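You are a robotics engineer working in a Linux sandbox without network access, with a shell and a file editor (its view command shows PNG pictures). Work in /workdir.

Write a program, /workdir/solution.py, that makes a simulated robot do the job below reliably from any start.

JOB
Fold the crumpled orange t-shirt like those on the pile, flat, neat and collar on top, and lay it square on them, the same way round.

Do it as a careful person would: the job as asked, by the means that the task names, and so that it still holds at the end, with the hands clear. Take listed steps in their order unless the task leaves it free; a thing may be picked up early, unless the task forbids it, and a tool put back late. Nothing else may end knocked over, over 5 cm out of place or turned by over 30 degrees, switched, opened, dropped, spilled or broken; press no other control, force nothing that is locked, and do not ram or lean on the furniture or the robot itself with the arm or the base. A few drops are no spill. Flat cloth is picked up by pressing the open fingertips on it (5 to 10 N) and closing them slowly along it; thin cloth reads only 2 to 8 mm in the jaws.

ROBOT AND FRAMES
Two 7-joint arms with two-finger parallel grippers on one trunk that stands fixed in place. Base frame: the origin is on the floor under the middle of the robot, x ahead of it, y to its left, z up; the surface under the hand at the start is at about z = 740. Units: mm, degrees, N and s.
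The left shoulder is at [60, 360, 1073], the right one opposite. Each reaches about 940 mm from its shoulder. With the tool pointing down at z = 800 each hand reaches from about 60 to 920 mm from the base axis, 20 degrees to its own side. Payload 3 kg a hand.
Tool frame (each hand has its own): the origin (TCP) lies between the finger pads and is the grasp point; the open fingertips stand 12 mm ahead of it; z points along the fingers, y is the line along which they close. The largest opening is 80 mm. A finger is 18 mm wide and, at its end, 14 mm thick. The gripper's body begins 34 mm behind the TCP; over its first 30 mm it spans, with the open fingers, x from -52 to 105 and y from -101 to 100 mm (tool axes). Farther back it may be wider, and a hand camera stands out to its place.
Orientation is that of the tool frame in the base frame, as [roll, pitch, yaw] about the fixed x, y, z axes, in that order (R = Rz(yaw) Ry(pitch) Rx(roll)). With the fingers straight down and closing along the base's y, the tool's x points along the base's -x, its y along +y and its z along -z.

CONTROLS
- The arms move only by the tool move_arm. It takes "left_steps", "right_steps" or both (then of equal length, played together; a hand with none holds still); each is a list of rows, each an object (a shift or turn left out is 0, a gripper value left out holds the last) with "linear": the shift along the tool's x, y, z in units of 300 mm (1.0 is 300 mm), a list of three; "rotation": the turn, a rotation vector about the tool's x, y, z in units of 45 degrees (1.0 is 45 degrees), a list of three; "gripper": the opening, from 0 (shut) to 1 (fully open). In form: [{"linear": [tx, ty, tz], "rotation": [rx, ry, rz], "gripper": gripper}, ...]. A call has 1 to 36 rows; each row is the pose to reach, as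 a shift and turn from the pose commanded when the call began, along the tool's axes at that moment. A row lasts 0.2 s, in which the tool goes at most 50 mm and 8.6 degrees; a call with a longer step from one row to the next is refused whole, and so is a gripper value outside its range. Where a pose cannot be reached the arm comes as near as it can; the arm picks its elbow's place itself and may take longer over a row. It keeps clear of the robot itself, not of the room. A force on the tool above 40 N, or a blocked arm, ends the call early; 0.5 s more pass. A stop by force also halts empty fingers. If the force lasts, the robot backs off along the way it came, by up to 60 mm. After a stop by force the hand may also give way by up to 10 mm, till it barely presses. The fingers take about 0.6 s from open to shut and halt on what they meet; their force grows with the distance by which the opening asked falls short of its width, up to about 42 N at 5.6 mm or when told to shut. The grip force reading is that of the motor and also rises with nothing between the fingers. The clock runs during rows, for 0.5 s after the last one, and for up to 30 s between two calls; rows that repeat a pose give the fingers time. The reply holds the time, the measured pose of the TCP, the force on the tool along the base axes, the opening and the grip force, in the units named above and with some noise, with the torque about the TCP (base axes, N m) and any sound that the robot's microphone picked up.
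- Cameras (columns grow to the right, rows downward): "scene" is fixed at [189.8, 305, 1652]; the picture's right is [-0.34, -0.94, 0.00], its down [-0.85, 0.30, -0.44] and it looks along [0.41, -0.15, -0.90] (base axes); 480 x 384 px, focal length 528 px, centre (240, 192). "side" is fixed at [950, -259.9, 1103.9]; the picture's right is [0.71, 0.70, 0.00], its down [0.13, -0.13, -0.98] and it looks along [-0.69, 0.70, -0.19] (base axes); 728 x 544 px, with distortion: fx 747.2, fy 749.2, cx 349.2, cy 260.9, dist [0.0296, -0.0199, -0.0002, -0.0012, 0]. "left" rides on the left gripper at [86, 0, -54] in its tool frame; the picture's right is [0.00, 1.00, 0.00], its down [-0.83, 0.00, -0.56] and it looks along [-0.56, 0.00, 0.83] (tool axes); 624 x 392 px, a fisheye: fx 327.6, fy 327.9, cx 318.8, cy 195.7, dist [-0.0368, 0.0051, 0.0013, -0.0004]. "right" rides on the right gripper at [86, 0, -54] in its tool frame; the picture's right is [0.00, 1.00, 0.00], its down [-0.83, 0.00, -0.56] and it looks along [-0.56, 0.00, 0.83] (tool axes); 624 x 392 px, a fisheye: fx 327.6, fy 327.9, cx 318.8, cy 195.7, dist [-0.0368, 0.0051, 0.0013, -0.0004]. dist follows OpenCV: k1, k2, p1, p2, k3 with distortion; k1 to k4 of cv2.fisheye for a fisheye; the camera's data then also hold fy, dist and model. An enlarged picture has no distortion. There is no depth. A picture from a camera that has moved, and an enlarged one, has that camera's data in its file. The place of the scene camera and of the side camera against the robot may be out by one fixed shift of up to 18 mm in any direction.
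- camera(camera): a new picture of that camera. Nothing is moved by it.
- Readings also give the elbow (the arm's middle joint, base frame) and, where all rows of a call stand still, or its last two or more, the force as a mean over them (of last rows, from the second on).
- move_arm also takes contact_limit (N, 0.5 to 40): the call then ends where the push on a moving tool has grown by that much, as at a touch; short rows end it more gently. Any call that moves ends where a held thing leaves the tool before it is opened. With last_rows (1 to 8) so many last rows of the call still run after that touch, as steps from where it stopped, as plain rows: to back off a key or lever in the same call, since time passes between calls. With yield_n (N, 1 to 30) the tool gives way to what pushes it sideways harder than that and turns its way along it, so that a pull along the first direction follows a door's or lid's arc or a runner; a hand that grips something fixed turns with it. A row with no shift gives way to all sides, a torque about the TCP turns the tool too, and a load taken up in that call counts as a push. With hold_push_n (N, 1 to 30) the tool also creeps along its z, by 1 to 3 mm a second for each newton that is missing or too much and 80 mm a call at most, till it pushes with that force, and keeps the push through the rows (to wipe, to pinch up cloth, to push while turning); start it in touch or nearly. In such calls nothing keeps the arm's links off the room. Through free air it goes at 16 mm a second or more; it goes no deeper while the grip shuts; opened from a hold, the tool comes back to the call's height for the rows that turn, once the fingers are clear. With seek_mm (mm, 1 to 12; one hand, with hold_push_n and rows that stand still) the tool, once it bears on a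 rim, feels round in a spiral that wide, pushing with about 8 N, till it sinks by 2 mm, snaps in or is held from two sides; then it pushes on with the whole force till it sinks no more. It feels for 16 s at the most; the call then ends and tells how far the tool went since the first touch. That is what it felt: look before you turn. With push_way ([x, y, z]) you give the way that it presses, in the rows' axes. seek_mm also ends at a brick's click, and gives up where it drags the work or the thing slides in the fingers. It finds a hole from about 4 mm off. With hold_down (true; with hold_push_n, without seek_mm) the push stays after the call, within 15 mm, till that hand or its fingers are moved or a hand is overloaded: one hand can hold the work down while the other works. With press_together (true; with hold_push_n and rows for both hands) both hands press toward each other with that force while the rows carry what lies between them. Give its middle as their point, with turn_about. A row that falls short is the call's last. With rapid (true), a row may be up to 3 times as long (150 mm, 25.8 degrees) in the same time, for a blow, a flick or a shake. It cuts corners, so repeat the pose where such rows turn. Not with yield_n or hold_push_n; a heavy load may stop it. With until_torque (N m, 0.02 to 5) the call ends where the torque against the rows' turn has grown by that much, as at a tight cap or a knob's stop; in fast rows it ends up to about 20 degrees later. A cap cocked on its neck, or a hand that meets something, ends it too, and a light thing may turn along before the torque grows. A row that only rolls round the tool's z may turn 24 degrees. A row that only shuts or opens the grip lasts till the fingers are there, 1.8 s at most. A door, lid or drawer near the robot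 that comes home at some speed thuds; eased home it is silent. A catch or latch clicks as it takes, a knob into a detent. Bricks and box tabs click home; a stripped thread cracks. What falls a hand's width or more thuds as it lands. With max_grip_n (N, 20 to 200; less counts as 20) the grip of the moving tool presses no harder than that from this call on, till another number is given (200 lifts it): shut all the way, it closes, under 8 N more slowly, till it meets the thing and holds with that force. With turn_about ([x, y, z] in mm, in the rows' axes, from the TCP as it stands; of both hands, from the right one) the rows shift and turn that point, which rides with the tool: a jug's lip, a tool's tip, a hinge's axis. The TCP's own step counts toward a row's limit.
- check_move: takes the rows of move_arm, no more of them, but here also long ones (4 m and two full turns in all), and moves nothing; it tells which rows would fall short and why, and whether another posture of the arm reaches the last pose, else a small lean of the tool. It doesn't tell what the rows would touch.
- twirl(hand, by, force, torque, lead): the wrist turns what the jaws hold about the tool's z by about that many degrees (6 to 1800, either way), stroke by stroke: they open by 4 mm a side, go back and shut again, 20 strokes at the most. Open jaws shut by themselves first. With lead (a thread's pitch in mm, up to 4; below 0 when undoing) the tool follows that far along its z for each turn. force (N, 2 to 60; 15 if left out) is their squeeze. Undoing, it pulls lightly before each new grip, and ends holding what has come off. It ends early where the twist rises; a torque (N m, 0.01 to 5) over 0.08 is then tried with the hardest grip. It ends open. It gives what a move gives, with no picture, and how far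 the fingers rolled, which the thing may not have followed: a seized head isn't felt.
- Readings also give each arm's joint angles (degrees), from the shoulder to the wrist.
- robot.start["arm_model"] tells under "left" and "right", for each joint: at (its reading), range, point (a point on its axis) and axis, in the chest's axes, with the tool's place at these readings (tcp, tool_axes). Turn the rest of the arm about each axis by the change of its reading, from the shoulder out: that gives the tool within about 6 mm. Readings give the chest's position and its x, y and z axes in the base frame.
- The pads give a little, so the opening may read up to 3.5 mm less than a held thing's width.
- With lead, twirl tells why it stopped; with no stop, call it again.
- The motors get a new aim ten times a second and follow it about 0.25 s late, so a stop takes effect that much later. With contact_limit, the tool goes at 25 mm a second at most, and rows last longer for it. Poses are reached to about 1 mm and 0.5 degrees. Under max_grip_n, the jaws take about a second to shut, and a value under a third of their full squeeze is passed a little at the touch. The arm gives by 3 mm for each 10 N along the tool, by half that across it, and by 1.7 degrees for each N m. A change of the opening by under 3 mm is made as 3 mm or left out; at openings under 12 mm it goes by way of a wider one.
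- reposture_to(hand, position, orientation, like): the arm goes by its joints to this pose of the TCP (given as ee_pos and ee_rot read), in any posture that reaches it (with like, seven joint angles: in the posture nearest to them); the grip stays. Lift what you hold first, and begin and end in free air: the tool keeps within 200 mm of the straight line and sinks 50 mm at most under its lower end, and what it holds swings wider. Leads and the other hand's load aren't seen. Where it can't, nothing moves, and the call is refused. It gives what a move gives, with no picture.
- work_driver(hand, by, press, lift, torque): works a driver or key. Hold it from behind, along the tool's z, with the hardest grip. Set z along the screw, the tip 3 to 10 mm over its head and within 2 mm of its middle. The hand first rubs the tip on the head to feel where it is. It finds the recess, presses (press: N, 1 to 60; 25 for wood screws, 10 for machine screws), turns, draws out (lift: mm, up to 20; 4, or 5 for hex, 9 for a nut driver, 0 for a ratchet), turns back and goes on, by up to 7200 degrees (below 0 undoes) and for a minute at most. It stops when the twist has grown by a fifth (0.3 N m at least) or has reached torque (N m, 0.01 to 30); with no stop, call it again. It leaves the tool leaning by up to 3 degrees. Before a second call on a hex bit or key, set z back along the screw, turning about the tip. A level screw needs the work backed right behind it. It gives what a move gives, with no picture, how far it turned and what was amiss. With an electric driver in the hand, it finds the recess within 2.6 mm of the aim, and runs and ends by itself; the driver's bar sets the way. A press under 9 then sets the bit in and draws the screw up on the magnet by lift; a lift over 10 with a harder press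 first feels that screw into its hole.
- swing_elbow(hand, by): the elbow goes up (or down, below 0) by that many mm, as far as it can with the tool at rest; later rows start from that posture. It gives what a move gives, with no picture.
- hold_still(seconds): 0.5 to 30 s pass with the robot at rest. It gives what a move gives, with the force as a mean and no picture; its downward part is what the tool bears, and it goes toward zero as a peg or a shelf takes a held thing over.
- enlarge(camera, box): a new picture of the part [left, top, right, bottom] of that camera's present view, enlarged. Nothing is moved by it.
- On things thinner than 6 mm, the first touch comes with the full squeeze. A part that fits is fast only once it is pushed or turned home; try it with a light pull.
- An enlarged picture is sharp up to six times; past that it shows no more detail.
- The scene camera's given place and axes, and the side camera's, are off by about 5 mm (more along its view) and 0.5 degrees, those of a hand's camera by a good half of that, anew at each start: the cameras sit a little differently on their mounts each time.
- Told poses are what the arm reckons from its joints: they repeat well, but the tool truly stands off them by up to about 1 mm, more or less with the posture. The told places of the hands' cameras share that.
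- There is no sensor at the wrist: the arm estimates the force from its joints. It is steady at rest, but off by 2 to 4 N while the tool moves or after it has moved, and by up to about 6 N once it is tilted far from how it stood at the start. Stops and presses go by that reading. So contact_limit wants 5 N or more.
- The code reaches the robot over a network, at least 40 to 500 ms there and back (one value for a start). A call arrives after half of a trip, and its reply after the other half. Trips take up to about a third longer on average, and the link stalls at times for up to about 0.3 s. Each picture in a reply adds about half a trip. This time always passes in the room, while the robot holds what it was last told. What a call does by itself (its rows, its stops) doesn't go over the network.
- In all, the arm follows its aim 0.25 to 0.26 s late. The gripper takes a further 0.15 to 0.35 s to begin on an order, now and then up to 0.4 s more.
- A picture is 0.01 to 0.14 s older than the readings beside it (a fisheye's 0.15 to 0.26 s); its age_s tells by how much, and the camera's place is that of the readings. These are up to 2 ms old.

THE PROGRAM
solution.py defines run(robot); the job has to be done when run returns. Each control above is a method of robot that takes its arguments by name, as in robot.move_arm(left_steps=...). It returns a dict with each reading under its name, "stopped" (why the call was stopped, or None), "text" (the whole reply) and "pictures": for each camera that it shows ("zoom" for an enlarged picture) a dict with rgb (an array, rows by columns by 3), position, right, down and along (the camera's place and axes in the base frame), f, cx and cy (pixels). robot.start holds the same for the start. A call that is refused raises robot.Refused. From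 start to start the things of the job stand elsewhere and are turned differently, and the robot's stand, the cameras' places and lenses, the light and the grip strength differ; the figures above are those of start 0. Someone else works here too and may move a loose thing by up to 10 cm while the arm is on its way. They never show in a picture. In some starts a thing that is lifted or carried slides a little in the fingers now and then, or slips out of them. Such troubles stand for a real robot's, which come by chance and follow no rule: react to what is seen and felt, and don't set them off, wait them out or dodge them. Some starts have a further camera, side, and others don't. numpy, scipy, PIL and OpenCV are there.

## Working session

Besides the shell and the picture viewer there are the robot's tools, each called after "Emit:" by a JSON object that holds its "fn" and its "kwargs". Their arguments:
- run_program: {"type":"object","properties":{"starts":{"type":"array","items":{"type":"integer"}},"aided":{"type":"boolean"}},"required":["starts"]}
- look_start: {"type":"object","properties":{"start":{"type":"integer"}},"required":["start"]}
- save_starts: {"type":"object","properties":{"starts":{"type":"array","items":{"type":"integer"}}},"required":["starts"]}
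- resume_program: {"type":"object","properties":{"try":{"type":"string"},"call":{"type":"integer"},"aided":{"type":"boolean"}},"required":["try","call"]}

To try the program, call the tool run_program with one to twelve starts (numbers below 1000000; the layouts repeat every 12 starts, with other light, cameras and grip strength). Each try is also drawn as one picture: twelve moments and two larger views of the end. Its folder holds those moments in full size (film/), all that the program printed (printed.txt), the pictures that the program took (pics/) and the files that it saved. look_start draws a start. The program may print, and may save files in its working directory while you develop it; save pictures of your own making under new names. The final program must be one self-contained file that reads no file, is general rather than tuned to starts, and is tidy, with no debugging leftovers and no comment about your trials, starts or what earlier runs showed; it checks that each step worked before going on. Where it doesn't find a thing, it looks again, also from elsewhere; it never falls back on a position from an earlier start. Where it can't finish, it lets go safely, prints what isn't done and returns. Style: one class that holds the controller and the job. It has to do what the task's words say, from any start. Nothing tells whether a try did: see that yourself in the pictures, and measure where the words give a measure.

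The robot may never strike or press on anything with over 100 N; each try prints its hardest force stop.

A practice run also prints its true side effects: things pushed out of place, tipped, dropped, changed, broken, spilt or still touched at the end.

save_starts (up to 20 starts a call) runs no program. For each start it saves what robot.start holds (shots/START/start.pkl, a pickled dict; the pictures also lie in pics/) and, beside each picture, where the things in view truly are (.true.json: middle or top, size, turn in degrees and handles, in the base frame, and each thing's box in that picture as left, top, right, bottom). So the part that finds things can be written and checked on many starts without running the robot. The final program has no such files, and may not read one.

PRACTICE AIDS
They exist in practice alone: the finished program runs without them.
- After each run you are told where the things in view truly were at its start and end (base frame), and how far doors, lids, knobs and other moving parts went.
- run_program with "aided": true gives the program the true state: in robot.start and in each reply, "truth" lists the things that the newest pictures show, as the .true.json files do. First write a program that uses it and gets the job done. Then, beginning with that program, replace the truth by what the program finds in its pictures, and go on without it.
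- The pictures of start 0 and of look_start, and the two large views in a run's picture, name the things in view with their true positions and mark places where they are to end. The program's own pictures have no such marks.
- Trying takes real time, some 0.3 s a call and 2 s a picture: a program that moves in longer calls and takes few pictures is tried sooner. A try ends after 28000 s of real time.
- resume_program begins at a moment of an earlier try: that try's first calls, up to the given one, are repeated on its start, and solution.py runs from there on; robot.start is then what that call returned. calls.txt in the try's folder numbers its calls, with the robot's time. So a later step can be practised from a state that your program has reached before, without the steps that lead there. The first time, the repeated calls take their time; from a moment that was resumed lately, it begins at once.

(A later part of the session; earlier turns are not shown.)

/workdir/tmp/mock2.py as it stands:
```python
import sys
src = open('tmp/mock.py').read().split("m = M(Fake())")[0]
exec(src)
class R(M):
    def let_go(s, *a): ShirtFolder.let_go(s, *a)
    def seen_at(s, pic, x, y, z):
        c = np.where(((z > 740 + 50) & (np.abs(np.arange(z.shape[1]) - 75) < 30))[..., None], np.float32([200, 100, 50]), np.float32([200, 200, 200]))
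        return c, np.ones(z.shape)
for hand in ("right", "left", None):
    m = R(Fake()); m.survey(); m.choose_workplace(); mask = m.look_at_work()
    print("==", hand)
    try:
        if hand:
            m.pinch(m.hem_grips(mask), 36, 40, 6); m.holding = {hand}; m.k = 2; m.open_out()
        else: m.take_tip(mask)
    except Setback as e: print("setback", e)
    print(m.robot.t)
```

```bash
cd /workdir && sed -n 760,1251p main.py | head -c 29500
```

```text
        length = HIGHEST - height[hanging].min(initial=height.max())
        self.note("hands")
        self.note("length", length)
        return length

    def trail(self, hand, length, start, end):
        """Lower the hanging shirt while drawing it along, so that its lowest part lies stretched out."""
        way = np.subtract(end, start)
        self.carry({hand: [place(start + along * way, min(length + 20, HIGHEST) - down * np.linalg.norm(way), FACING[hand])
                           for along, down in ((0, 0), (0.1, 0.1), (0.55, 0.35), (1, 0.72))]}, 36, ease=3)

    def put_down(self, hand, length):
        """Leave the hanging shirt in a heap, with its lowest end in the right hand's reach."""
        x, y = self.aim[hand][:2]
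        x = min(x, SHOULDER["right"][0] + np.sqrt(750 ** 2 - min(y - SHOULDER["right"][1], 600) ** 2))
        heap = self.near_edge + 160, min(y + 230, self.left_edge - 160)
        self.trail(hand, length, (x, y), heap)
        self.carry({hand: [place(heap, 120, FACING[hand])]}, 36, ease=2)
        self.let_go([hand])

    def draw_out(self, span, length, end):
        """Lift the shirt, which hangs that long, and draw it out toward the robot; the right hand keeps its hold. Gives where its chest lies."""
        y = np.clip(200.0, self.pile_side() + 390, self.left_edge - span / 2 - 55)
        ys = {"left": y + span / 2, "right": y - span / 2}
        far = min(self.farthest_x(hand, ys[hand], length + 45) for hand in HANDS) - 20

        def way(hand, *stations):
            return [place((x, ys[hand]), length + up, FACING[hand]) for x, up in stations]
        self.carry({hand: [self.shifted(hand, up=100), *way(hand, (far - 160, -55), (far - 60, 45), (far, 35))] for hand in HANDS}, ease=6)
        self.note("snap")
        self.carry({hand: way(hand, (far - 30, -20), (far - 230, -125), (end, -345)) for hand in HANDS}, ease=3)
        self.let_go(["left"])
        self.carry({"right": [self.shifted("right", (-20, -70), -50)]})
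        return end + 290, y - 20

    def turn_crosswise(self, spot, toward):
        """With the hem in the right hand, take the shoulder on that side as well, and lay the shirt along the table's edge."""
        mask = self.shirt_in(self.look({"left": (min(spot[0], 670), spot[1])}))
        chest, collar_fit, _ = self.chest_frame(mask, toward, toward / 100)
        if collar_fit < 0.62:
            raise Setback("the collar does not show")
        self.face_down, self.flips = self.shows_back(mask, chest), 0
        spot = self.well_inside(mask, chest.at(-62, -146), 28)
        self.note("shoulder", spot, chest.of(spot), self.face_down)
        self.pinch({"left": place(spot, 0, toward)}, WIDE_PINCH)
        self.turn_over(LENGTH + chest.of(spot)[0], 440.0, 90, max(self.work[1] - 45, self.pile_side() + 100), (-155, -240))

    def turn_over(self, span, hem_drop, left_yaw, hem_y, ends):
        """Lift the shirt by shoulder and hem till it hangs, and draw it toward the robot, to `ends` from the workplace's x."""
        ys, yaws = {"right": hem_y + 15, "left": hem_y + 15 + span}, {"left": left_yaw, "right": 90}
        drops = {"left": 380.0, "right": hem_drop}
        # The farther the shirt is dragged, the flatter it lies.
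        touch = min(self.farthest_x("left", ys["left"] - 50, 500) - 85, self.farthest_x("right", ys["right"], hem_drop + 60) - 50, self.work[0] + 310)
        # The sleeve lands trailing toward the hem. The hem's corner lands before the rest of the lower edge, or it is turned under.
        landing = {"left": [(90, -60, SLEEVE + 60), (150, -65, SLEEVE + 35), (110, -50, SLEEVE - 5), (15, 0, 24), (-35, 0, -8)],
                   "right": [(50, -60, SLEEVE + 30), (60, -65, 100), (40, -50, 60), (-5, 0, -3), (-55, 0, -30)]}
        ways = {}
        for hand, end in zip(HANDS, ends):
            home = max(self.work[0] + end, SHOULDER[hand][0] + np.sqrt(max(290 ** 2 - (ys[hand] - SHOULDER[hand][1]) ** 2, 0)))
            stations = [(touch + x, y, drops[hand] + height) for x, y, height in landing[hand]]
            stations += [(touch + along * (home - touch), 0, up * drops[hand]) for along, up in ((0.31, 0.81), (0.7, 0.47), (0.94, 0.17))]
            stations += [(home, 0, 24), (max(home, 2 * self.near_edge - home), 0, 16)]
            ways[hand] = [place((min(x, self.farthest_x(hand, ys[hand] + y, height) - 5), ys[hand] + y), height, yaws[hand]) for x, y, height in stations]
        self.carry({hand: [self.shifted(hand, up=60), raised((self.aim[hand] + way[0]) / 2, 130), *way[:2]] for hand, way in ways.items()}, 40, ease=6)
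        self.note("touch", touch - self.work[0], span)
        self.carry({hand: way[2:] for hand, way in ways.items()}, 32, ease=2)
        self.let_go(HANDS, (-25, 0))
        self.face_down = not self.face_down

    def fold_near_side(self, mask):
        """Pinch the ends of the far crease and turn the shirt over: that side then lies folded, next to the robot."""
        self.flips, self.smoothed = self.flips + 1, False
        chest, _, _ = self.chest_frame(mask)
        hem, _, _ = self.hem_frame(mask)
        fingers = np.array([-1, 0, 1]) * (WIDE_PINCH / 2 + 4)
        shoulder = max(-152.0, self.side(mask, chest, -80, -1) + 12)
        flap = 12.0 if shoulder > -152 else HALF_WIDTH - 146
        top = self.known(np.fmin.reduce(self.end(mask, chest, fingers[int(flap < 30):] + shoulder, 1))) - 14
        bottom = self.known(np.fmax.reduce(self.end(mask, hem, fingers[int(flap < 30):] + flap, -1))) + 22
        spots = {"left": chest.at(top, shoulder), "right": hem.at(bottom, flap)}
        line = spots["left"] - spots["right"]
        self.note("spots", spots["left"], spots["right"], np.linalg.norm(line))
        self.pinch({hand: place(spots[hand], 0, heading(line) + turn) for hand, turn in (("left", -180), ("right", 0))}, WIDE_PINCH, least=3.3)
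        self.turn_over(LENGTH + top - bottom + 30, 362.0, -90, self.work[1], (-160, -160) if self.face_down else (-122, -127))

    @staticmethod
    def arc(crease, way, length, height):
        """The poses that carry an edge over the crease's pose, along the unit vector `way`."""
        return [crease + [*way * length * along, height + length * up, 0, 0, 0]
                for along, up in ((-0.75, 0.45), (-0.4, 0.72), (0, 0.82), (0.45, 0.68), (0.8, 0.35), (1, 0))]

    def lay_flaw(self, mask):
        """How far the shirt with one side folded is from its due shape; up to 1 is good."""
        chest, collar_fit, flank_fit = self.chest_frame(mask)
        hem, missing, slant = self.hem_frame(mask)
        flaws = [(1 - collar_fit) / 0.3, (1 - flank_fit) / 0.55, abs(self.side(mask, chest, -90, 1) - WIDTH_AT_CHEST / 2) / 11,
                 abs(self.side(mask, hem, 70, 1) - HALF_WIDTH - WIDTH_AT_HEM / 2) / 18, missing / 14, abs(slant) / 5,
                 self.sleeve_pleat(mask, chest) / 30]
        self.note("lay flaws", np.array(flaws))
        return max(flaws)

    def sleeve_pleat(self, mask, chest):
        return SLEEVE_TIP + chest.of(self.sleeve_tip(mask, chest))[1]

    def smooth_sleeve(self, mask):
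        """Draw the far sleeve out to where it lies on a flat shirt."""
        self.smoothed = True
        chest, _, _ = self.chest_frame(mask)
        tip, due = self.sleeve_tip(mask, chest), chest.at(-172, 36 - SLEEVE_TIP)
        self.note("sleeve", chest.angle, chest.of(tip), due)
        self.pinch({"left": place(tip + [-6, 16] @ chest.axes, 0, chest.angle - 132)})
        self.carry({"left": [self.shifted("left", up=10), self.shifted("left", due - self.aim["left"][:2], 16)]}, 16)
        self.let_go(["left"], -30 * chest.axes[1])

    def fold_far_side(self, mask):
        """Take the far sleeve and the far corner of the hem, and lay them over the back."""
        chest, _, _ = self.chest_frame(mask)
        hem, _, _ = self.hem_frame(mask)
        # The crease is aimed wide by what its rounding takes up.
        at_chest = 0.7 * self.side(mask, chest, -90, 1) - 0.85 * WIDTH_AT_CHEST - 5
        ends = [chest.at(-600, self.side(mask, chest, -600, 1) - WIDTH_AT_HEM - 14), chest.at(-90, at_chest)]
        crease = Frame(ends[1], heading(ends[1] - ends[0]))
        edges = {"left": self.sleeve_tip(mask, chest) - 6 * crease.axes[0], "right": hem.at(22, 0)}
        depths = {"left": 16, "right": 8}
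        pleats = {"left": np.clip(self.sleeve_pleat(mask, chest), 0, 30), "right": 0}
        self.note("spots", *crease.of(edges["left"]), *crease.of(edges["right"]), pleats["left"])
        # The sleeve stays flat only if the fingers close across its upper seam.
        self.pinch({hand: place(edges[hand] + depths[hand] * crease.axes[1], 0, crease.angle + turn)
                    for hand, turn in (("left", -132), ("right", 0))})
        ways = {}
        for hand in HANDS:
            flap = pleats[hand] - crease.of(self.aim[hand][:2])[1] - PINCH / 2 - 2
            ways[hand] = np.array(self.arc(place(crease.at(crease.of(edges[hand])[0], 0), 0, 0), crease.axes[1], flap, 13))
            # A grip that is askew to the crease is mirrored by the fold, short of winding the cloth round the fingers.
            yaw = self.aim[hand][3]
            turn = np.clip(2 * (nearest_turn(crease.angle, FACING[hand], 180.0) - yaw), -110, 110)
            ways[hand][:, 3] = np.linspace(yaw, yaw + turn, len(ways[hand]))
        self.carry(ways, 28, ease=2)
        self.note("snap")
        self.let_go(HANDS, 45 * crease.axes[1])

    @staticmethod
    def abreast(frame, hand, s, w, height, tilt=0.0):
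        """The pose of a hand at the folded shirt's end, tilted along s; one behind the other, the hands lean apart."""
        stretch, aloft = np.linalg.norm(frame.at(s, -abs(w)) - SHOULDER["left"][:2]), np.interp(height, [20, 90], [0, 1])
        if hand == "left":
            low, high = np.interp(stretch, [510, 590], [14, 0]), np.interp(stretch, [700, 780], [20, 0])
        else:
            low, high = -15, np.interp(stretch, [700, 780, 830], [-8, -15, -27])
        lean = tilt * frame.axes[0] + (low + aloft * (high - low)) * frame.axes[0, 1] * frame.axes[1]
        return place(frame.at(s, w), height, frame.angle - (90 if hand == "right" else 270), lean)

    def corners(self, mask, frame, end):
        """Where each hand takes that end (+1 or -1) of the folded shirt, as (s, w) on its edge."""
        rough = self.known(middling(self.end(mask, frame, np.arange(-100.0, 101.0, 10.0), end)))
        found = {}
        for hand, side in (("left", -1), ("right", 1)):
            w = self.side(mask, frame, rough - end * 47, side) - side * INSET
            found[hand] = np.array([self.known(middling(self.end(mask, frame, w + np.arange(-8.0, 9.0, 4.0), end))), w])
        self.note("corners", *found.values())
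        return found

    def strip_flaw(self, mask):
        """How far the shirt with both sides folded is from its due shape; up to 1 is good."""
        frame, length, _ = self.packet_frame(mask)
        chest, collar_fit, _ = self.chest_frame(mask)
        s = np.linspace(40, length - 48, 12)
        due = np.interp(s, [75, length - 90], [WIDTH_AT_HEM, WIDTH_AT_CHEST]) / 2
        bulge = self.known(np.array([side * self.edge(mask, frame, s, side) - due for side in (1, -1)]))
        flaws = [(1 - collar_fit) / 0.35, abs(frame.of(chest.origin)[1]) / 18, bulge.max() / 14, -bulge.min() / 19]
        self.note("strip flaws", np.array(flaws), np.int32(bulge).tolist())
        return max(flaws)

    def fold_in_half(self, mask):
        """Draw the strip along till both hands will reach its shoulders, and lay the hem on them."""
        frame, _, _ = self.packet_frame(mask)
        hem, shoulders = self.corners(mask, frame, -1), self.corners(mask, frame, 1)
        self.pinch({hand: self.abreast(frame, hand, s + HEM_BITE / 2 - 5, w, 0) for hand, (s, w) in hem.items()}, HEM_BITE + 10, 22, 6, 3.3, 0.5)
        askew = {hand: self.aim[hand][3] - self.abreast(frame, hand, 0, 0, 0)[3] for hand in HANDS}
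        # Held square, the hem draws the strip straight.
        hem = {hand: (np.mean([s for s, _ in hem.values()]), frame.of(self.aim[hand][:2])[1]) for hand in HANDS}
        s, w = shoulders["right"]
        draw = next((draw for draw in range(15, 500, 5) if self.seated("right", self.abreast(frame, "right", s - draw - 8, w, 8, -10), 0) is not None), 500)
        pile = frame.of(self.pile.at(0, self.pile_size[1] / 2))[0]
        draw = min(max(draw, frame.at(s, w)[1] - self.left_edge + 25), s - pile - 345)
        # Near the pile the hem is drawn upward, so that it stays clear of it.
        height = np.interp(pile - hem["right"][0] + draw, [-80, 0, 100, 260], [50, 100, 150, 230])
        sag = np.interp(height, [50, 110, 150, 230], [4, 14, 32, 66])
        drawn = {hand: self.abreast(frame, hand, s + HEM_BITE + sag - draw, w, height) + [0, 0, 0, askew[hand], 0, 0] for hand, (s, w) in hem.items()}
        self.note("draw", draw, height, self.reaching("left", drawn["left"])[1])
        self.carry({hand: [(self.aim[hand] + drawn[hand]) / 2 + [*frame.axes[0] * (sag + draw / 2) / 2, 0.35 * height, 0, 0, 0], drawn[hand]] for hand in HANDS}, 25, ease=2)
        self.note("snap")
        length = np.mean([shoulders[hand][0] - hem[hand][0] for hand in HANDS]) / 2 - HEM_BITE - 12
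        ways = {hand: np.array(self.arc(self.abreast(frame, hand, s + HEM_BITE + length - draw, w, 0), frame.axes[0], length, 20)[:4]) for hand, (s, w) in hem.items()}
        for hand, way in ways.items():
            way[:, 3] += askew[hand] * np.array([0.7, 0.3, 0, -0.4])
        self.carry({hand: way[int(height > 140):] for hand, way in ways.items()}, 28, ease=2)
        s, w = frame.of_map()
        window = (np.abs(s - shoulders["right"][0] + draw) < 110) & (np.abs(w) < 220)
        shoulders = self.corners(self.shirt_in(self.glance(HANDS, 6.0) * window[..., None]), frame, 1)
        aside = np.mean([shoulders[hand][1] - 1.04 * hem[hand][1] for hand in HANDS])
        self.carry({hand: [self.abreast(frame, hand, s - HEM_BITE - HEM_SHORT[hand] - short, 1.04 * hem[hand][1] + aside, height) - [0, 0, 0, askew[hand], 0, 0]
                           for short, height in ((55, 110), (10, 40), (2, 19))] for hand, (s, _) in shoulders.items()}, 25, ease=2)
        self.note("snap")
        self.let_go(HANDS, 48 * frame.axes[0])

    def push_pile(self, goal, most_lean):
        """Push the pile sideways toward the goal, with both fingertips on its lowest shirt."""
        ahead, aside = self.pile.of(goal)
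        side, slant = np.sign(aside), np.clip(ahead / abs(aside), -0.12, 0.12)
        reach = self.pile_size[1] / 2 + 15

        def pose(push, height, lean):
            return place(self.pile.at(10 + slant * push, side * (push - reach)), height, self.pile.angle + 89, lean * self.pile.axes[1])
        # On the way back the lean keeps the gripper's body off the shirt that has been laid on top.
        leans = range(-most_lean if side < 0 else 0, 0)
        lean = next((lean for lean in leans if np.allclose(self.reaching("right", pose(-35, 6, lean))[0], pose(-35, 6, lean))), 0)
        height = 4.5 + most_lean / 10
        self.travel({"right": pose(-30, 150, lean)}, 80)
        if self.pile_home is None:
            self.check_in_place("right", pose(15, 9, 0), PILE_HEIGHT)
            self.pile_home = self.pile.origin
        self.carry({"right": [pose(-25, height - 1, lean)]}, 30, ease=2)
        self.move({"right": [pose(abs(aside), height, lean)]}, 10, ease=3, **({"contact_limit": 18} if side < 0 else {}))
        self.note("snap")
        self.pile = Frame(self.pile.at(0, self.pile.of(self.aim["right"][:2])[1] + side * reach), self.pile.angle)
        back = -35 * side * self.pile.axes[1]
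        self.move({"right": [self.shifted("right", back, 8), self.shifted("right", 1.4 * back, 150)]}, 30)

    def bring_pile(self, goal):
        for most_lean in (30, 20, 20, 30, 20, 20, 12, 12):
            if abs(self.pile.of(goal)[1]) > 20:
                self.push_pile(goal, most_lean)
                self.look_at_pile(9.0)
                self.find_pile()
        if abs(self.pile.of(goal)[1]) > 35:
            raise Setback("the pile does not slide to its place")

    def return_pile(self):
        if self.pile_home is not None:
            self.bring_pile(self.pile_home)
            self.pile_home = None

    def fetch_pile(self, mask):
        """Slide the pile toward the folded shirt till the left hand can work all along it, and look at both."""
        self.look_at_pile(9.0)
        self.find_pile()
        room = self.pile.of(outline_of(mask))[1].min() - self.pile_size[1] / 2 - 30
        need = next((aside for aside in range(0, 900, 5)
                     if np.linalg.norm(self.pile.at(PRINT_AT + PRINT_TO_GRIP, 118 + aside) - SHOULDER["left"][:2]) < 812
                     and np.linalg.norm(self.pile.at(-245, 112 + aside) - SHOULDER["right"][:2]) > 250), room)
        self.note("aside", need, room)
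        self.bring_pile(self.pile.at(0, max(min(room, need), 0)))
        return self.shirt_in(self.merged(9.0))

    def lift_packet(self, mask):
        """Scoop up shoulders and hem together and begin to lift them; gives the frame, the hanging length and each hand's w."""
        frame, _, _ = self.packet_frame(mask)
        corners = self.corners(mask, frame, 1)
        grips = {hand: self.abreast(frame, hand, s - PACKET_BITE / 2 + 5, w, 0, -4) for hand, (s, w) in corners.items()}
        # The far shoulder is thin and may lie back under the hem: the left hand aims at its rolled corner and bites deeper.
        grips["left"][3] -= 14
        self.pinch(grips, PACKET_BITE + 10, thickness=36, force=6, least=3.0, sweep=1.0, shove=30 if self.shoulder_missed else 9)
        grips = dict(self.aim)
        askew = {hand: np.array([0, 0, 0, grips[hand][3] - self.abreast(frame, hand, 0, 0, 0)[3], 0, 0]) for hand in HANDS}
        hang = np.mean([s for s, _ in corners.values()]) - PACKET_BITE
        frame = Frame(frame.at(0, np.mean([frame.of(grip[:2])[1] for grip in grips.values()])), frame.angle)
        ws = {hand: 1.02 * frame.of(grip[:2])[1] for hand, grip in grips.items()}
        rising = {hand: self.abreast(frame, hand, frame.of(grips[hand][:2])[0] - 4, w, 50) + askew[hand] for hand, w in ws.items()}
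        self.carry({hand: [rising[hand], self.abreast(frame, hand, 0.85 * hang, w, 0.4 * hang)] for hand, w in ws.items()}, 32, ease=2)
        self.note("hands")
        self.shoulder_missed = max(self.orange_share(hand, frame.at(0.85 * hang + 58, 0.76 * w), 12, 4.0) for hand, w in ws.items()) > 0.4
        if self.shoulder_missed:
            self.carry({hand: [rising[hand], grips[hand] + [*-12 * frame.axes[0], 10, 0, 0, 0]] for hand in HANDS}, 25, ease=2)
            self.let_go(HANDS, (PACKET_BITE - 5) * frame.axes[0])
            raise Setback("a shoulder stayed on the table")
        return frame, hang, ws, askew

    def recheck_pile(self):
        """With the shirt hanging over it, see whether the pile is still where it was."""
        ahead = MAP_X - self.aim["right"][0]
        window = (np.abs(ahead) > 100) & (np.abs(MAP_Y - self.pile.origin[1]) < 280) & (MAP_Y > self.right_edge)
        for part in blobs(self.orange(self.glance(HANDS, 35.0)) & window, 15000)[:1]:
            frame, _ = self.rectangle(part, 0.0)
            frame = Frame(frame.origin, nearest_turn(frame.angle, self.pile.angle, 90.0))
            s, w = frame.of(outline_of(part))
            now = Frame(frame.at(np.sign(ahead[part].mean()) * (s.max() - self.pile_size[0] / 2), 0), frame.angle)
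            self.note("recheck", now.origin - self.pile.origin, now.angle - self.pile.angle, np.ptp(w))
            if abs(np.ptp(w) - self.pile_size[1]) < 25 and np.linalg.norm(now.origin - self.pile.origin) > 20:
                if self.pile_home is not None:
                    self.pile_home = self.pile_home + now.origin - self.pile.origin
                self.pile = now

    def top_frame(self):
        """The frame on the pile in which the hands stand abreast: s runs from the collar to the fold."""
        return Frame(self.pile.at(0, -3), self.pile.angle + 180)

    def hang_straight(self, frame, hang, ws):
        """Raise one hand and lower the other till the shirt hangs straight; gives the length that hangs from each."""
        hangs = dict.fromkeys(HANDS, hang)
        for _ in range(3):
            self.state = self.robot.hold_still(seconds=0.5)
            ends = {}
            for hand, w in ws.items():
                cloth = self.orange(self.glance([hand], HANGING)) & (self.pile.of_map()[1] > self.pile_size[1] / 2 + 15)
                ends[hand] = self.known(np.fmax.reduce(np.sign(w) * self.edge(cloth, frame, np.arange(-40, 41, 4), np.sign(w))))
            aside = (ends["right"] - ends["left"]) / 2
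            self.note("hanging", ends, hangs)
            if sum(ends.values()) > 340 or abs(aside) > 60:
                raise Setback("the folded shirt has fallen open")
            if abs(aside) < 4:
                break
            hangs = {hand: hang + np.clip(hangs[hand] - hang - aside * w / hang, -22, 22) for hand, w in ws.items()}
            self.carry({hand: [self.abreast(frame, hand, 0, w, HANGING + hangs[hand])] for hand, w in ws.items()}, 4, ease=3)
        return hangs

    def lay_on_pile(self, mask):
        """Lift the folded shirt till it hangs, set its fold at the pile's near edge and lay it forward."""
        frame, hang, ws, askew = self.lift_packet(self.fetch_pile(mask))
        top = self.top_frame()
        x, y = frame.at(0.2 * hang, 0)
        beside = 560, max(y, self.pile_side() + 205), top.angle
        turning = [Frame((x, y), angle) for x, y, angle in np.linspace((x, y, frame.angle), beside, 6)]
        self.carry({hand: [self.abreast(frame, hand, 0.6 * hang, w, 0.68 * hang),
                           *[self.abreast(turned, hand, 0, w, HANGING + hang) for turned in turning]] for hand, w in ws.items()}, 32, ease=4)
        self.note("hands")
        hangs = self.hang_straight(turning[-1], hang, ws)
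        if not -25 < self.twist("right") < 40:
            self.twist_right_arm(10)
        self.carry({hand: [self.abreast(top, hand, top.origin[0] - 510, w, PILE_HEIGHT + hangs[hand] + 50)] for hand, w in ws.items()}, 32, ease=4)
        # A twisted upper arm and tilted hands keep the right elbow from backing out to the side.
        for _ in range(3):
            if not 16 < self.twist("right") < 45:
                self.twist_right_arm(40)
        self.note("snap")
        self.on_pile = True
        self.recheck_pile()
        top, touch = self.top_frame(), hang - 5 - LANDING
        self.move({hand: [self.abreast(top, hand, touch, w, PILE_HEIGHT + hangs[hand] + 45, 25)] for hand, w in ws.items()}, 25, ease=4, jolts=2)
        stations = (0, 1.1), (0.02, 0.98), (0.22, 0.875), (0.54, 0.64), (0.77, 0.41), (0.94, 0.19), (1, 0.07)
        self.carry({hand: [self.abreast(top, hand, touch - along * (hangs[hand] - 5), w, PILE_HEIGHT + up * hangs[hand], 25 * (1 - along))
                           - along * askew[hand] for along, up in stations] for hand, w in ws.items()}, 25, ease=2)
        self.note("snap")
        self.let_go(HANDS, -(PACKET_BITE + 5) * top.axes[0])

    def inspect(self):
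        """Look at the shirt on the pile; gives the frame of its print, or None, and the sides on which it juts out."""
        colour = self.look_at_pile(50.0)
        found = [mask for mask in blobs(self.orange(colour)) if sample(mask, self.pile.origin)]
        if not found:
            raise Setback("the pile is not in view")
        self.note("map", colour, found[0])
        logo = self.print_frame(found[0])
        s, w = self.pile.of(outline_of(found[0]))
        extent = {"collar": s.max(), "fold": -s.min(), "left": w.max(), "right": -w.min()}
        self.note("print")
        self.note("inspect", logo and self.pile.of(logo.origin), logo and logo.angle - self.pile.angle, np.array(list(extent.values())) + [6, 0, 0, 0],
                  "front", self.end(found[0], self.pile, [125, 110, 76, 0, -76, -110, -125], 1) + 6, "back", self.end(found[0], self.pile, [110, 0, -110], -1),
                  "left", self.edge(found[0], self.pile, [-150, 0, 120], 1), "right", self.edge(found[0], self.pile, [-150, 0, 120], -1))
        return logo, [side for side in extent if extent[side] > MOST_EXTENT[side]]

    def draw_out_chest(self, logo):
        """Pinch the chest behind the shoulders and draw it forward over the hem, which stays behind."""
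        top, ws = self.top_frame(), {"left": -110, "right": 110}
        (at, aside), skew = self.pile.of(logo.origin), np.radians(logo.angle - self.pile.angle) / 2
        centring = np.clip(0.4 * (aside + 3), -10, 10)
        self.middle = self.pile.at(-150, 0)
        # The front finger stays put, so that it does not sweep the hem into the grip.
        self.pinch({hand: self.abreast(top, hand, -at - PRINT_TO_GRIP - skew * w, w, PILE_HEIGHT, -2) for hand, w in ws.items()}, 40, 36, 5, 2.0, -1)
        grips = {hand: top.of(self.aim[hand][:2]) for hand in HANDS}
        self.carry({hand: [self.abreast(top, hand, s - along * (PRINT_AT - at - skew * w - 29), 1.02 * w + along * centring, PILE_HEIGHT + height)
                           for along, height in ((0.05, 38), (0.88, 38), (1, 12))] for hand, (s, w) in grips.items()}, 16, ease=2)
        self.note("hands")
        self.let_go(HANDS, -20 * top.axes[0])

    def pat_flat(self):
        """Press down the rounded folds along both sides and across the near end."""
        half = [(s, 116, 90) for s in (95, 58, -15, -52, -100)] + [(-160, w, 0) for w in (80, 43)]
        poses = [place(self.pile.at(s, side * w), PILE_HEIGHT, self.pile.angle + turn) for side in (1, -1) for s, w, turn in half[::side]]
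        self.travel({"right": raised(poses[0], 130)}, 60)
        poses = [self.seated("right", pose, 0) for pose in poses]
        for pose in (pose for pose in poses if pose is not None):
            self.carry({"right": [self.shifted("right", up=pose[2] + 72 - self.aim["right"][2]), raised(pose, 72), raised(pose, 25)]}, 32)
            self.move({"right": [raised(pose, 3)]}, 4, contact_limit=10)
            self.note("pat", self.pile.of(pose[:2]), pose[3:])

    def lies_square(self, logo, jutting):
        return (logo is not None and not jutting and abs(logo.angle - self.pile.angle) < 10
                and np.all(np.abs(self.pile.of(logo.origin) - [PRINT_AT, 0]) < [30, 36]))

    def square_up(self):
        """Bring the shirt on the pile to its length and pat it flat; tells whether it then lies square."""
        logo, jutting = self.inspect()
        for _ in range(2):
            if logo is not None and self.pile.of(logo.origin)[0] < PRINT_AT - 24:
                self.draw_out_chest(logo)
                logo, jutting = self.inspect()
        if logo is None:
            return False
        self.pat_flat()
        return self.lies_square(*self.inspect())

    def take_off_pile(self):
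        print("Trying again: the shirt does not lie square on the pile")
        self.on_pile, self.middle = False, self.pile.at(-100, 0)
        self.pinch({"right": place(self.pile.at(20, 0), PILE_HEIGHT, FACING["right"])}, WIDE_PINCH, HEAP, 7)
        self.open_out()

    def next_step(self, mask):
        """The step that the shirt's outline calls for."""
        frame, (length, width) = self.rectangle(mask, 90.0)
        crosswise = abs(frame.angle - 90) < 32
        folded = crosswise and self.face_down and width < 335 and area_of(mask) > 0.82 * length * width
        if folded and 300 < length < 420:
            return self.lay_on_pile
        if not (crosswise and 590 < length < 760 and area_of(mask) > 150000 and self.flips <= MOST_FLIPS):
            return self.shake_out if self.untouched and self.hem_grips(mask) else self.take_tip
        leeway = 0.8 + 0.2 * self.flips
        if folded and self.strip_flaw(mask) < leeway:
            return self.fold_in_half
        chest, _, _ = self.chest_frame(mask)
        self.face_down &= self.shows_back(mask, chest)
        if not folded and self.face_down and self.flips:
            if not self.smoothed and 28 < self.sleeve_pleat(mask, chest) < 95:
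                return self.smooth_sleeve
            if self.lay_flaw(mask) < leeway:
                return self.fold_far_side
        return self.fold_near_side

    def loosen(self):
        """After a setback, a hand that has not lifted the cloth lets go, and of two that have, the left."""
        loose = {hand for hand in self.holding if self.aim[hand][2] < TABLE_Z + 45 + 50 * self.on_pile}
        if loose or len(self.holding) == 2:
            self.let_go(loose or ["left"])

    def advance(self, setbacks):
        """Look and take one step, after so many setbacks in a row; tells whether the shirt is to stay as it lies."""
        self.loosen()
        if self.holding:
            self.note("STEP", "open_out", self.flips, self.face_down)
            self.open_out()
        elif self.on_pile:
            if (setbacks < 3 and self.square_up()) or self.state["time"] > MOST_SECONDS - REFOLD_SECONDS:
                return True
            self.take_off_pile()
        else:
            if self.pile_home is None:
                self.choose_workplace()
            mask = self.look_at_work(min(30 * setbacks, 120) * unit(135 * setbacks))
            step = self.next_step(mask) if setbacks < 3 else self.take_tip
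            self.note("STEP", step.__name__, self.flips, self.
```

```bash
cd /workdir && sed -n 1170,1251p main.py; cat tmp/dev.py | head -120; sed -i 's/^MOST_SECONDS = 520/MOST_SECONDS = 1000/' tmp/dev.py; cat main.py tmp/dev.py > solution.py; (timeout 250 python tmp/mock.py 020 6 | tail -15); (timeout 250 python tmp/mock2.py 020 6 | tail -15)
```

```text
        frame, (length, width) = self.rectangle(mask, 90.0)
        crosswise = abs(frame.angle - 90) < 32
        folded = crosswise and self.face_down and width < 335 and area_of(mask) > 0.82 * length * width
        if folded and 300 < length < 420:
            return self.lay_on_pile
        if not (crosswise and 590 < length < 760 and area_of(mask) > 150000 and self.flips <= MOST_FLIPS):
            return self.shake_out if self.untouched and self.hem_grips(mask) else self.take_tip
        leeway = 0.8 + 0.2 * self.flips
        if folded and self.strip_flaw(mask) < leeway:
            return self.fold_in_half
        chest, _, _ = self.chest_frame(mask)
        self.face_down &= self.shows_back(mask, chest)
        if not folded and self.face_down and self.flips:
            if not self.smoothed and 28 < self.sleeve_pleat(mask, chest) < 95:
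                return self.smooth_sleeve
            if self.lay_flaw(mask) < leeway:
                return self.fold_far_side
        return self.fold_near_side

    def loosen(self):
        """After a setback, a hand that has not lifted the cloth lets go, and of two that have, the left."""
        loose = {hand for hand in self.holding if self.aim[hand][2] < TABLE_Z + 45 + 50 * self.on_pile}
        if loose or len(self.holding) == 2:
            self.let_go(loose or ["left"])

    def advance(self, setbacks):
        """Look and take one step, after so many setbacks in a row; tells whether the shirt is to stay as it lies."""
        self.loosen()
        if self.holding:
            self.note("STEP", "open_out", self.flips, self.face_down)
            self.open_out()
        elif self.on_pile:
            if (setbacks < 3 and self.square_up()) or self.state["time"] > MOST_SECONDS - REFOLD_SECONDS:
                return True
            self.take_off_pile()
        else:
            if self.pile_home is None:
                self.choose_workplace()
            mask = self.look_at_work(min(30 * setbacks, 120) * unit(135 * setbacks))
            step = self.next_step(mask) if setbacks < 3 else self.take_tip
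            self.note("STEP", step.__name__, self.flips, self.face_down)
            if step != self.lay_on_pile and self.pile_home is not None:
                self.return_pile()
                mask = self.look_at_work()
            step(mask)
        return False

    def fold(self):
        setbacks = 0
        while setbacks < MOST_SETBACKS and (self.on_pile or self.state["time"] < MOST_SECONDS):
            try:
                if self.advance(setbacks):
                    return
                setbacks = 0
            except (Setback, self.robot.Refused) as trouble:
                print("Trying again:", trouble)
                self.note("SETBACK", trouble)
                setbacks += 1
        raise Setback("the shirt is not folded neatly on the pile")

    def empty_hands(self):
        self.loosen()
        for hand in list(self.holding):
            self.put_down(hand, self.hang_up(hand))
        self.rise(HANDS, 240)

    def last_look(self):
        if self.on_pile and not self.lies_square(*self.inspect()):
            raise Setback("the shirt does not lie square on the pile")

    def run(self):
        for steps in ((self.survey, self.fold), (self.empty_hands,), (self.return_pile, self.last_look)):
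            try:
                for step in steps:
                    step()
            except (Setback, self.robot.Refused) as trouble:
                print("Not done:", trouble)
        self.note("end")


def run(robot):
    ShirtFolder(robot).run()


import time as _time, sys as _sys
class _Stop(Exception): pass
class _Count:
    def __init__(self, robot): self._r = robot; self.n = 0; self.shirt = None; self.pile = {}
    def __getattr__(self, k):
        v = getattr(self._r, k)
        if k in ("move_arm", "camera", "enlarge", "hold_still", "check_move", "reposture_to", "swing_elbow"):
            def f(**kw):
                self.n += 1
                r = v(**kw)
                if k == "camera":
                    t = r.get("truth")
                    for x in (t.get("things") if isinstance(t, dict) else t) or []:
                        if x["name"] == "orange t-shirt": self.shirt = x
                        else: self.pile[x["centre"][2] > 760] = (x["centre"][:2], x["yaw"])
                if k != "camera":
                    with open("full.txt", "a") as f: print(f"--- #{self.n} {k}", {a: (len(b) if a.endswith("steps") else b) for a, b in kw.items()}, "\n" + r["text"], file=f)
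                return r
            return f
        return v

class Dev(ShirtFolder):
    t0 = _time.time(); k = 0; sn = {}
    def note(self, tag, *what):
        r = self.state
        np.set_printoptions(precision=1, suppress=True, legacy="1.25")
        with open("log.txt", "a") as f:
            if tag == "move":
                tail = [t for t in r["text"].split("chest axes")[1].split("\n")[1:] if t and "so far" not in t and "as much as was asked" not in t]
                tail += [t.replace("out of reach, approached as far as the arm can", "SHORT") for t in r["text"].split("\n") if "out of reach" in t]
                print(f"  #{self.robot.n} t={r['time']} ({_time.time()-self.t0:.0f})", *[f"{s[0]}{np.round(r[s+'_ee_pos'],0).astype(int).tolist()} F{np.round(r[s+'_contact_force']).astype(int).tolist()} o{r[s+'_opening']} j{np.round(r[s+'_joint angles'])[[2,3,5,6]].astype(int).tolist()}".replace(", ", ",") for s in HANDS], *(["!!", tail] if tail else []), file=f)
            elif tag == "snap":
                c = "side" if "side" in self.robot.start["pictures"] else "scene"; Dev.sn[Dev.k] = Dev.sn.get(Dev.k, 0) + 1
                cv2.imwrite(f"snap{Dev.k:02d}_{Dev.sn[Dev.k]}.png", self.robot.camera(camera=c)["pictures"][c]["rgb"][:, :, ::-1])
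            elif tag == "hands":
                Dev.sn[-Dev.k] = Dev.sn.get(-Dev.k, 0) + 1; cv2.imwrite(f"hands{Dev.k:02d}_{Dev.sn[-Dev.k]}.png", np.hstack([self.robot.camera(camera=h)["pictures"][h]["rgb"][:, :, ::-1] for h in HANDS]))
            elif tag == "map":
                Dev.k += 1
                cv2.imwrite(f"map{Dev.k:02d}.png", np.dstack([what[0][:, :, ::-1], 254 + what[1]]).astype(np.uint8))
                x = self.robot.shirt
                print(f"map {Dev.k} after call {self.robot.n}", *([x["top_z"], "own", np.int32(x["own_corners"]).tolist(), "neck", x["neck"], "cor", np.int32(x["corners"]).tolist(), self.robot.pile] if x else []), file=f)
            elif tag == "STEP" and what[0] == STOP_AT:
                raise _Stop()
            elif tag == "pat":
                self.robot.camera(camera="left"); print("pat", *what, self.robot.shirt and self.robot.shirt["top_z"], file=f)
            elif tag == "print":
                print("truth", self.robot.shirt and self.robot.shirt["centre"], file=f)
            elif tag == "end":
                for pose in (place(self.pile.at(0, 330), 110, -90, (0, -30)),):
                    self.travel({"right": raised(pose, 200)}, 80); self.move({"right": [pose]})
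                    cv2.imwrite(what[0] if what else "end_side.png", self.robot.camera(camera="right")["pictures"]["right"]["rgb"][:, :, ::-1])
                    self.move({"right": [raised(pose, 200)]})
            else:
                print(tag, *[round(w, 1) if isinstance(w, float) else w for w in what], file=f)

    def carry(self, ways, *a, **k):
        global DROP
        ShirtFolder.carry(self, ways, *a, **k)
        if DROP and _sys._getframe(1).f_code.co_name == DROP[0]:
            hands, DROP = DROP[1], None
            self.note("TEST DROP", hands)
            self.play({h: [self.aim[h]] * 3 for h in hands}, 40.0)
            self.play({h: [self.aim[h]] for h in hands}, 0.0)

def which_start(robot):
    p = np.array(robot.start["pictures"]["scene"]["position"])
    k = min(KEYS, key=lambda k: np.linalg.norm(p - KEYS[k]))
    return k if np.linalg.norm(p - KEYS[k]) < 0.3 else None

def run(robot):
    v = VARIANTS.get(which_start(robot), {}) if "scene" in robot.start["pictures"] else {}
    globals().update(v)
    f = Dev(_Count(robot)); f.note("variant", v)
    try:
        f.run()
    except _Stop: pass

KEYS = {0: [189.8, 305.0, 1652.0], 1: [279.4, -148.9, 1673.0], 2: [238.5, 26.8, 1648.8], 3: [749.1, -46.3, 1616.7], 4: [425.0, -43.8, 1704.7], 5: [634.1, -5.1, 1641.8], 6: [822.7, -96.6, 1614.4], 7: [231.3, 169.4, 1648.5], 8: [797.5, 203.6, 1639.9], 9: [203.2, -99.7, 1630.9], 10: [298.8, 242.2, 1640.9], 11: [198.1, -272.2, 1630.0], 12: [277.5, 145.9, 1612.4], 13: [547.9, -122.7, 1687.2], 14: [612.8, -87.8, 1595.1], 15: [730.0, -75.6, 1569.9], 16: [323.0, -143.4, 1627.4], 17: [613.2, -101.6, 1604.0], 18: [321.0, 69.0, 1599.9], 19: [467.2, -0.5, 1659.9], 22: [223.1,176.8,1632.3], 24: [490.8,287.1,1631.5], 34: [570.1,291.5,1631.1], 36: [539.3,304.8,1586.7]}
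MOST_SECONDS = 520
STOP_AT = DROP = None
VARIANTS = {}
pat [-160.   80.] [0. 0. 0.]
pat [-160.   43.] [0. 0. 0.]
pat [-160.  -43.] [0. 0. 0.]
pat [-160.  -80.] [0. 0. 0.]
pat [-100. -116.] [90.  0.  0.]
pat [ -52. -116.] [90.  0.  0.]
pat [ -15. -116.] [90.  0.  0.]
pat [  58. -116.] [90.  0.  0.]
pat [  95. -116.] [90.  0.  0.]
print
inspect [11.  1.] 0.0 [182. 176. 140. 140.] front [182. 182. 182. 182. 182. 182. 182.] back [-176. -176. -176.] left [141. 141. 141.] right [-141. -141. -141.]
print
inspect [11. -1.] 0.0 [182. 176. 139. 139.] front [182. 182. 182. 182. 182. 182. 182.] back [-176. -176. -176.] left [139. 139. 139.] right [-140. -140. -140.]
end
work [ 568. -172.] time 344.1999999999999
length 728.0
ink 0
shoulder [766. 186.] [ -71.2 -141.6] True
touch 310.0 598.8
95.8
table 418.0 518.0 -770.0
== left
tips 436.8 56.8
length 728.0
39.199999999999996
table 418.0 518.0 -770.0
== None
length 728.0
setback the collar does not show
70.19999999999999
```

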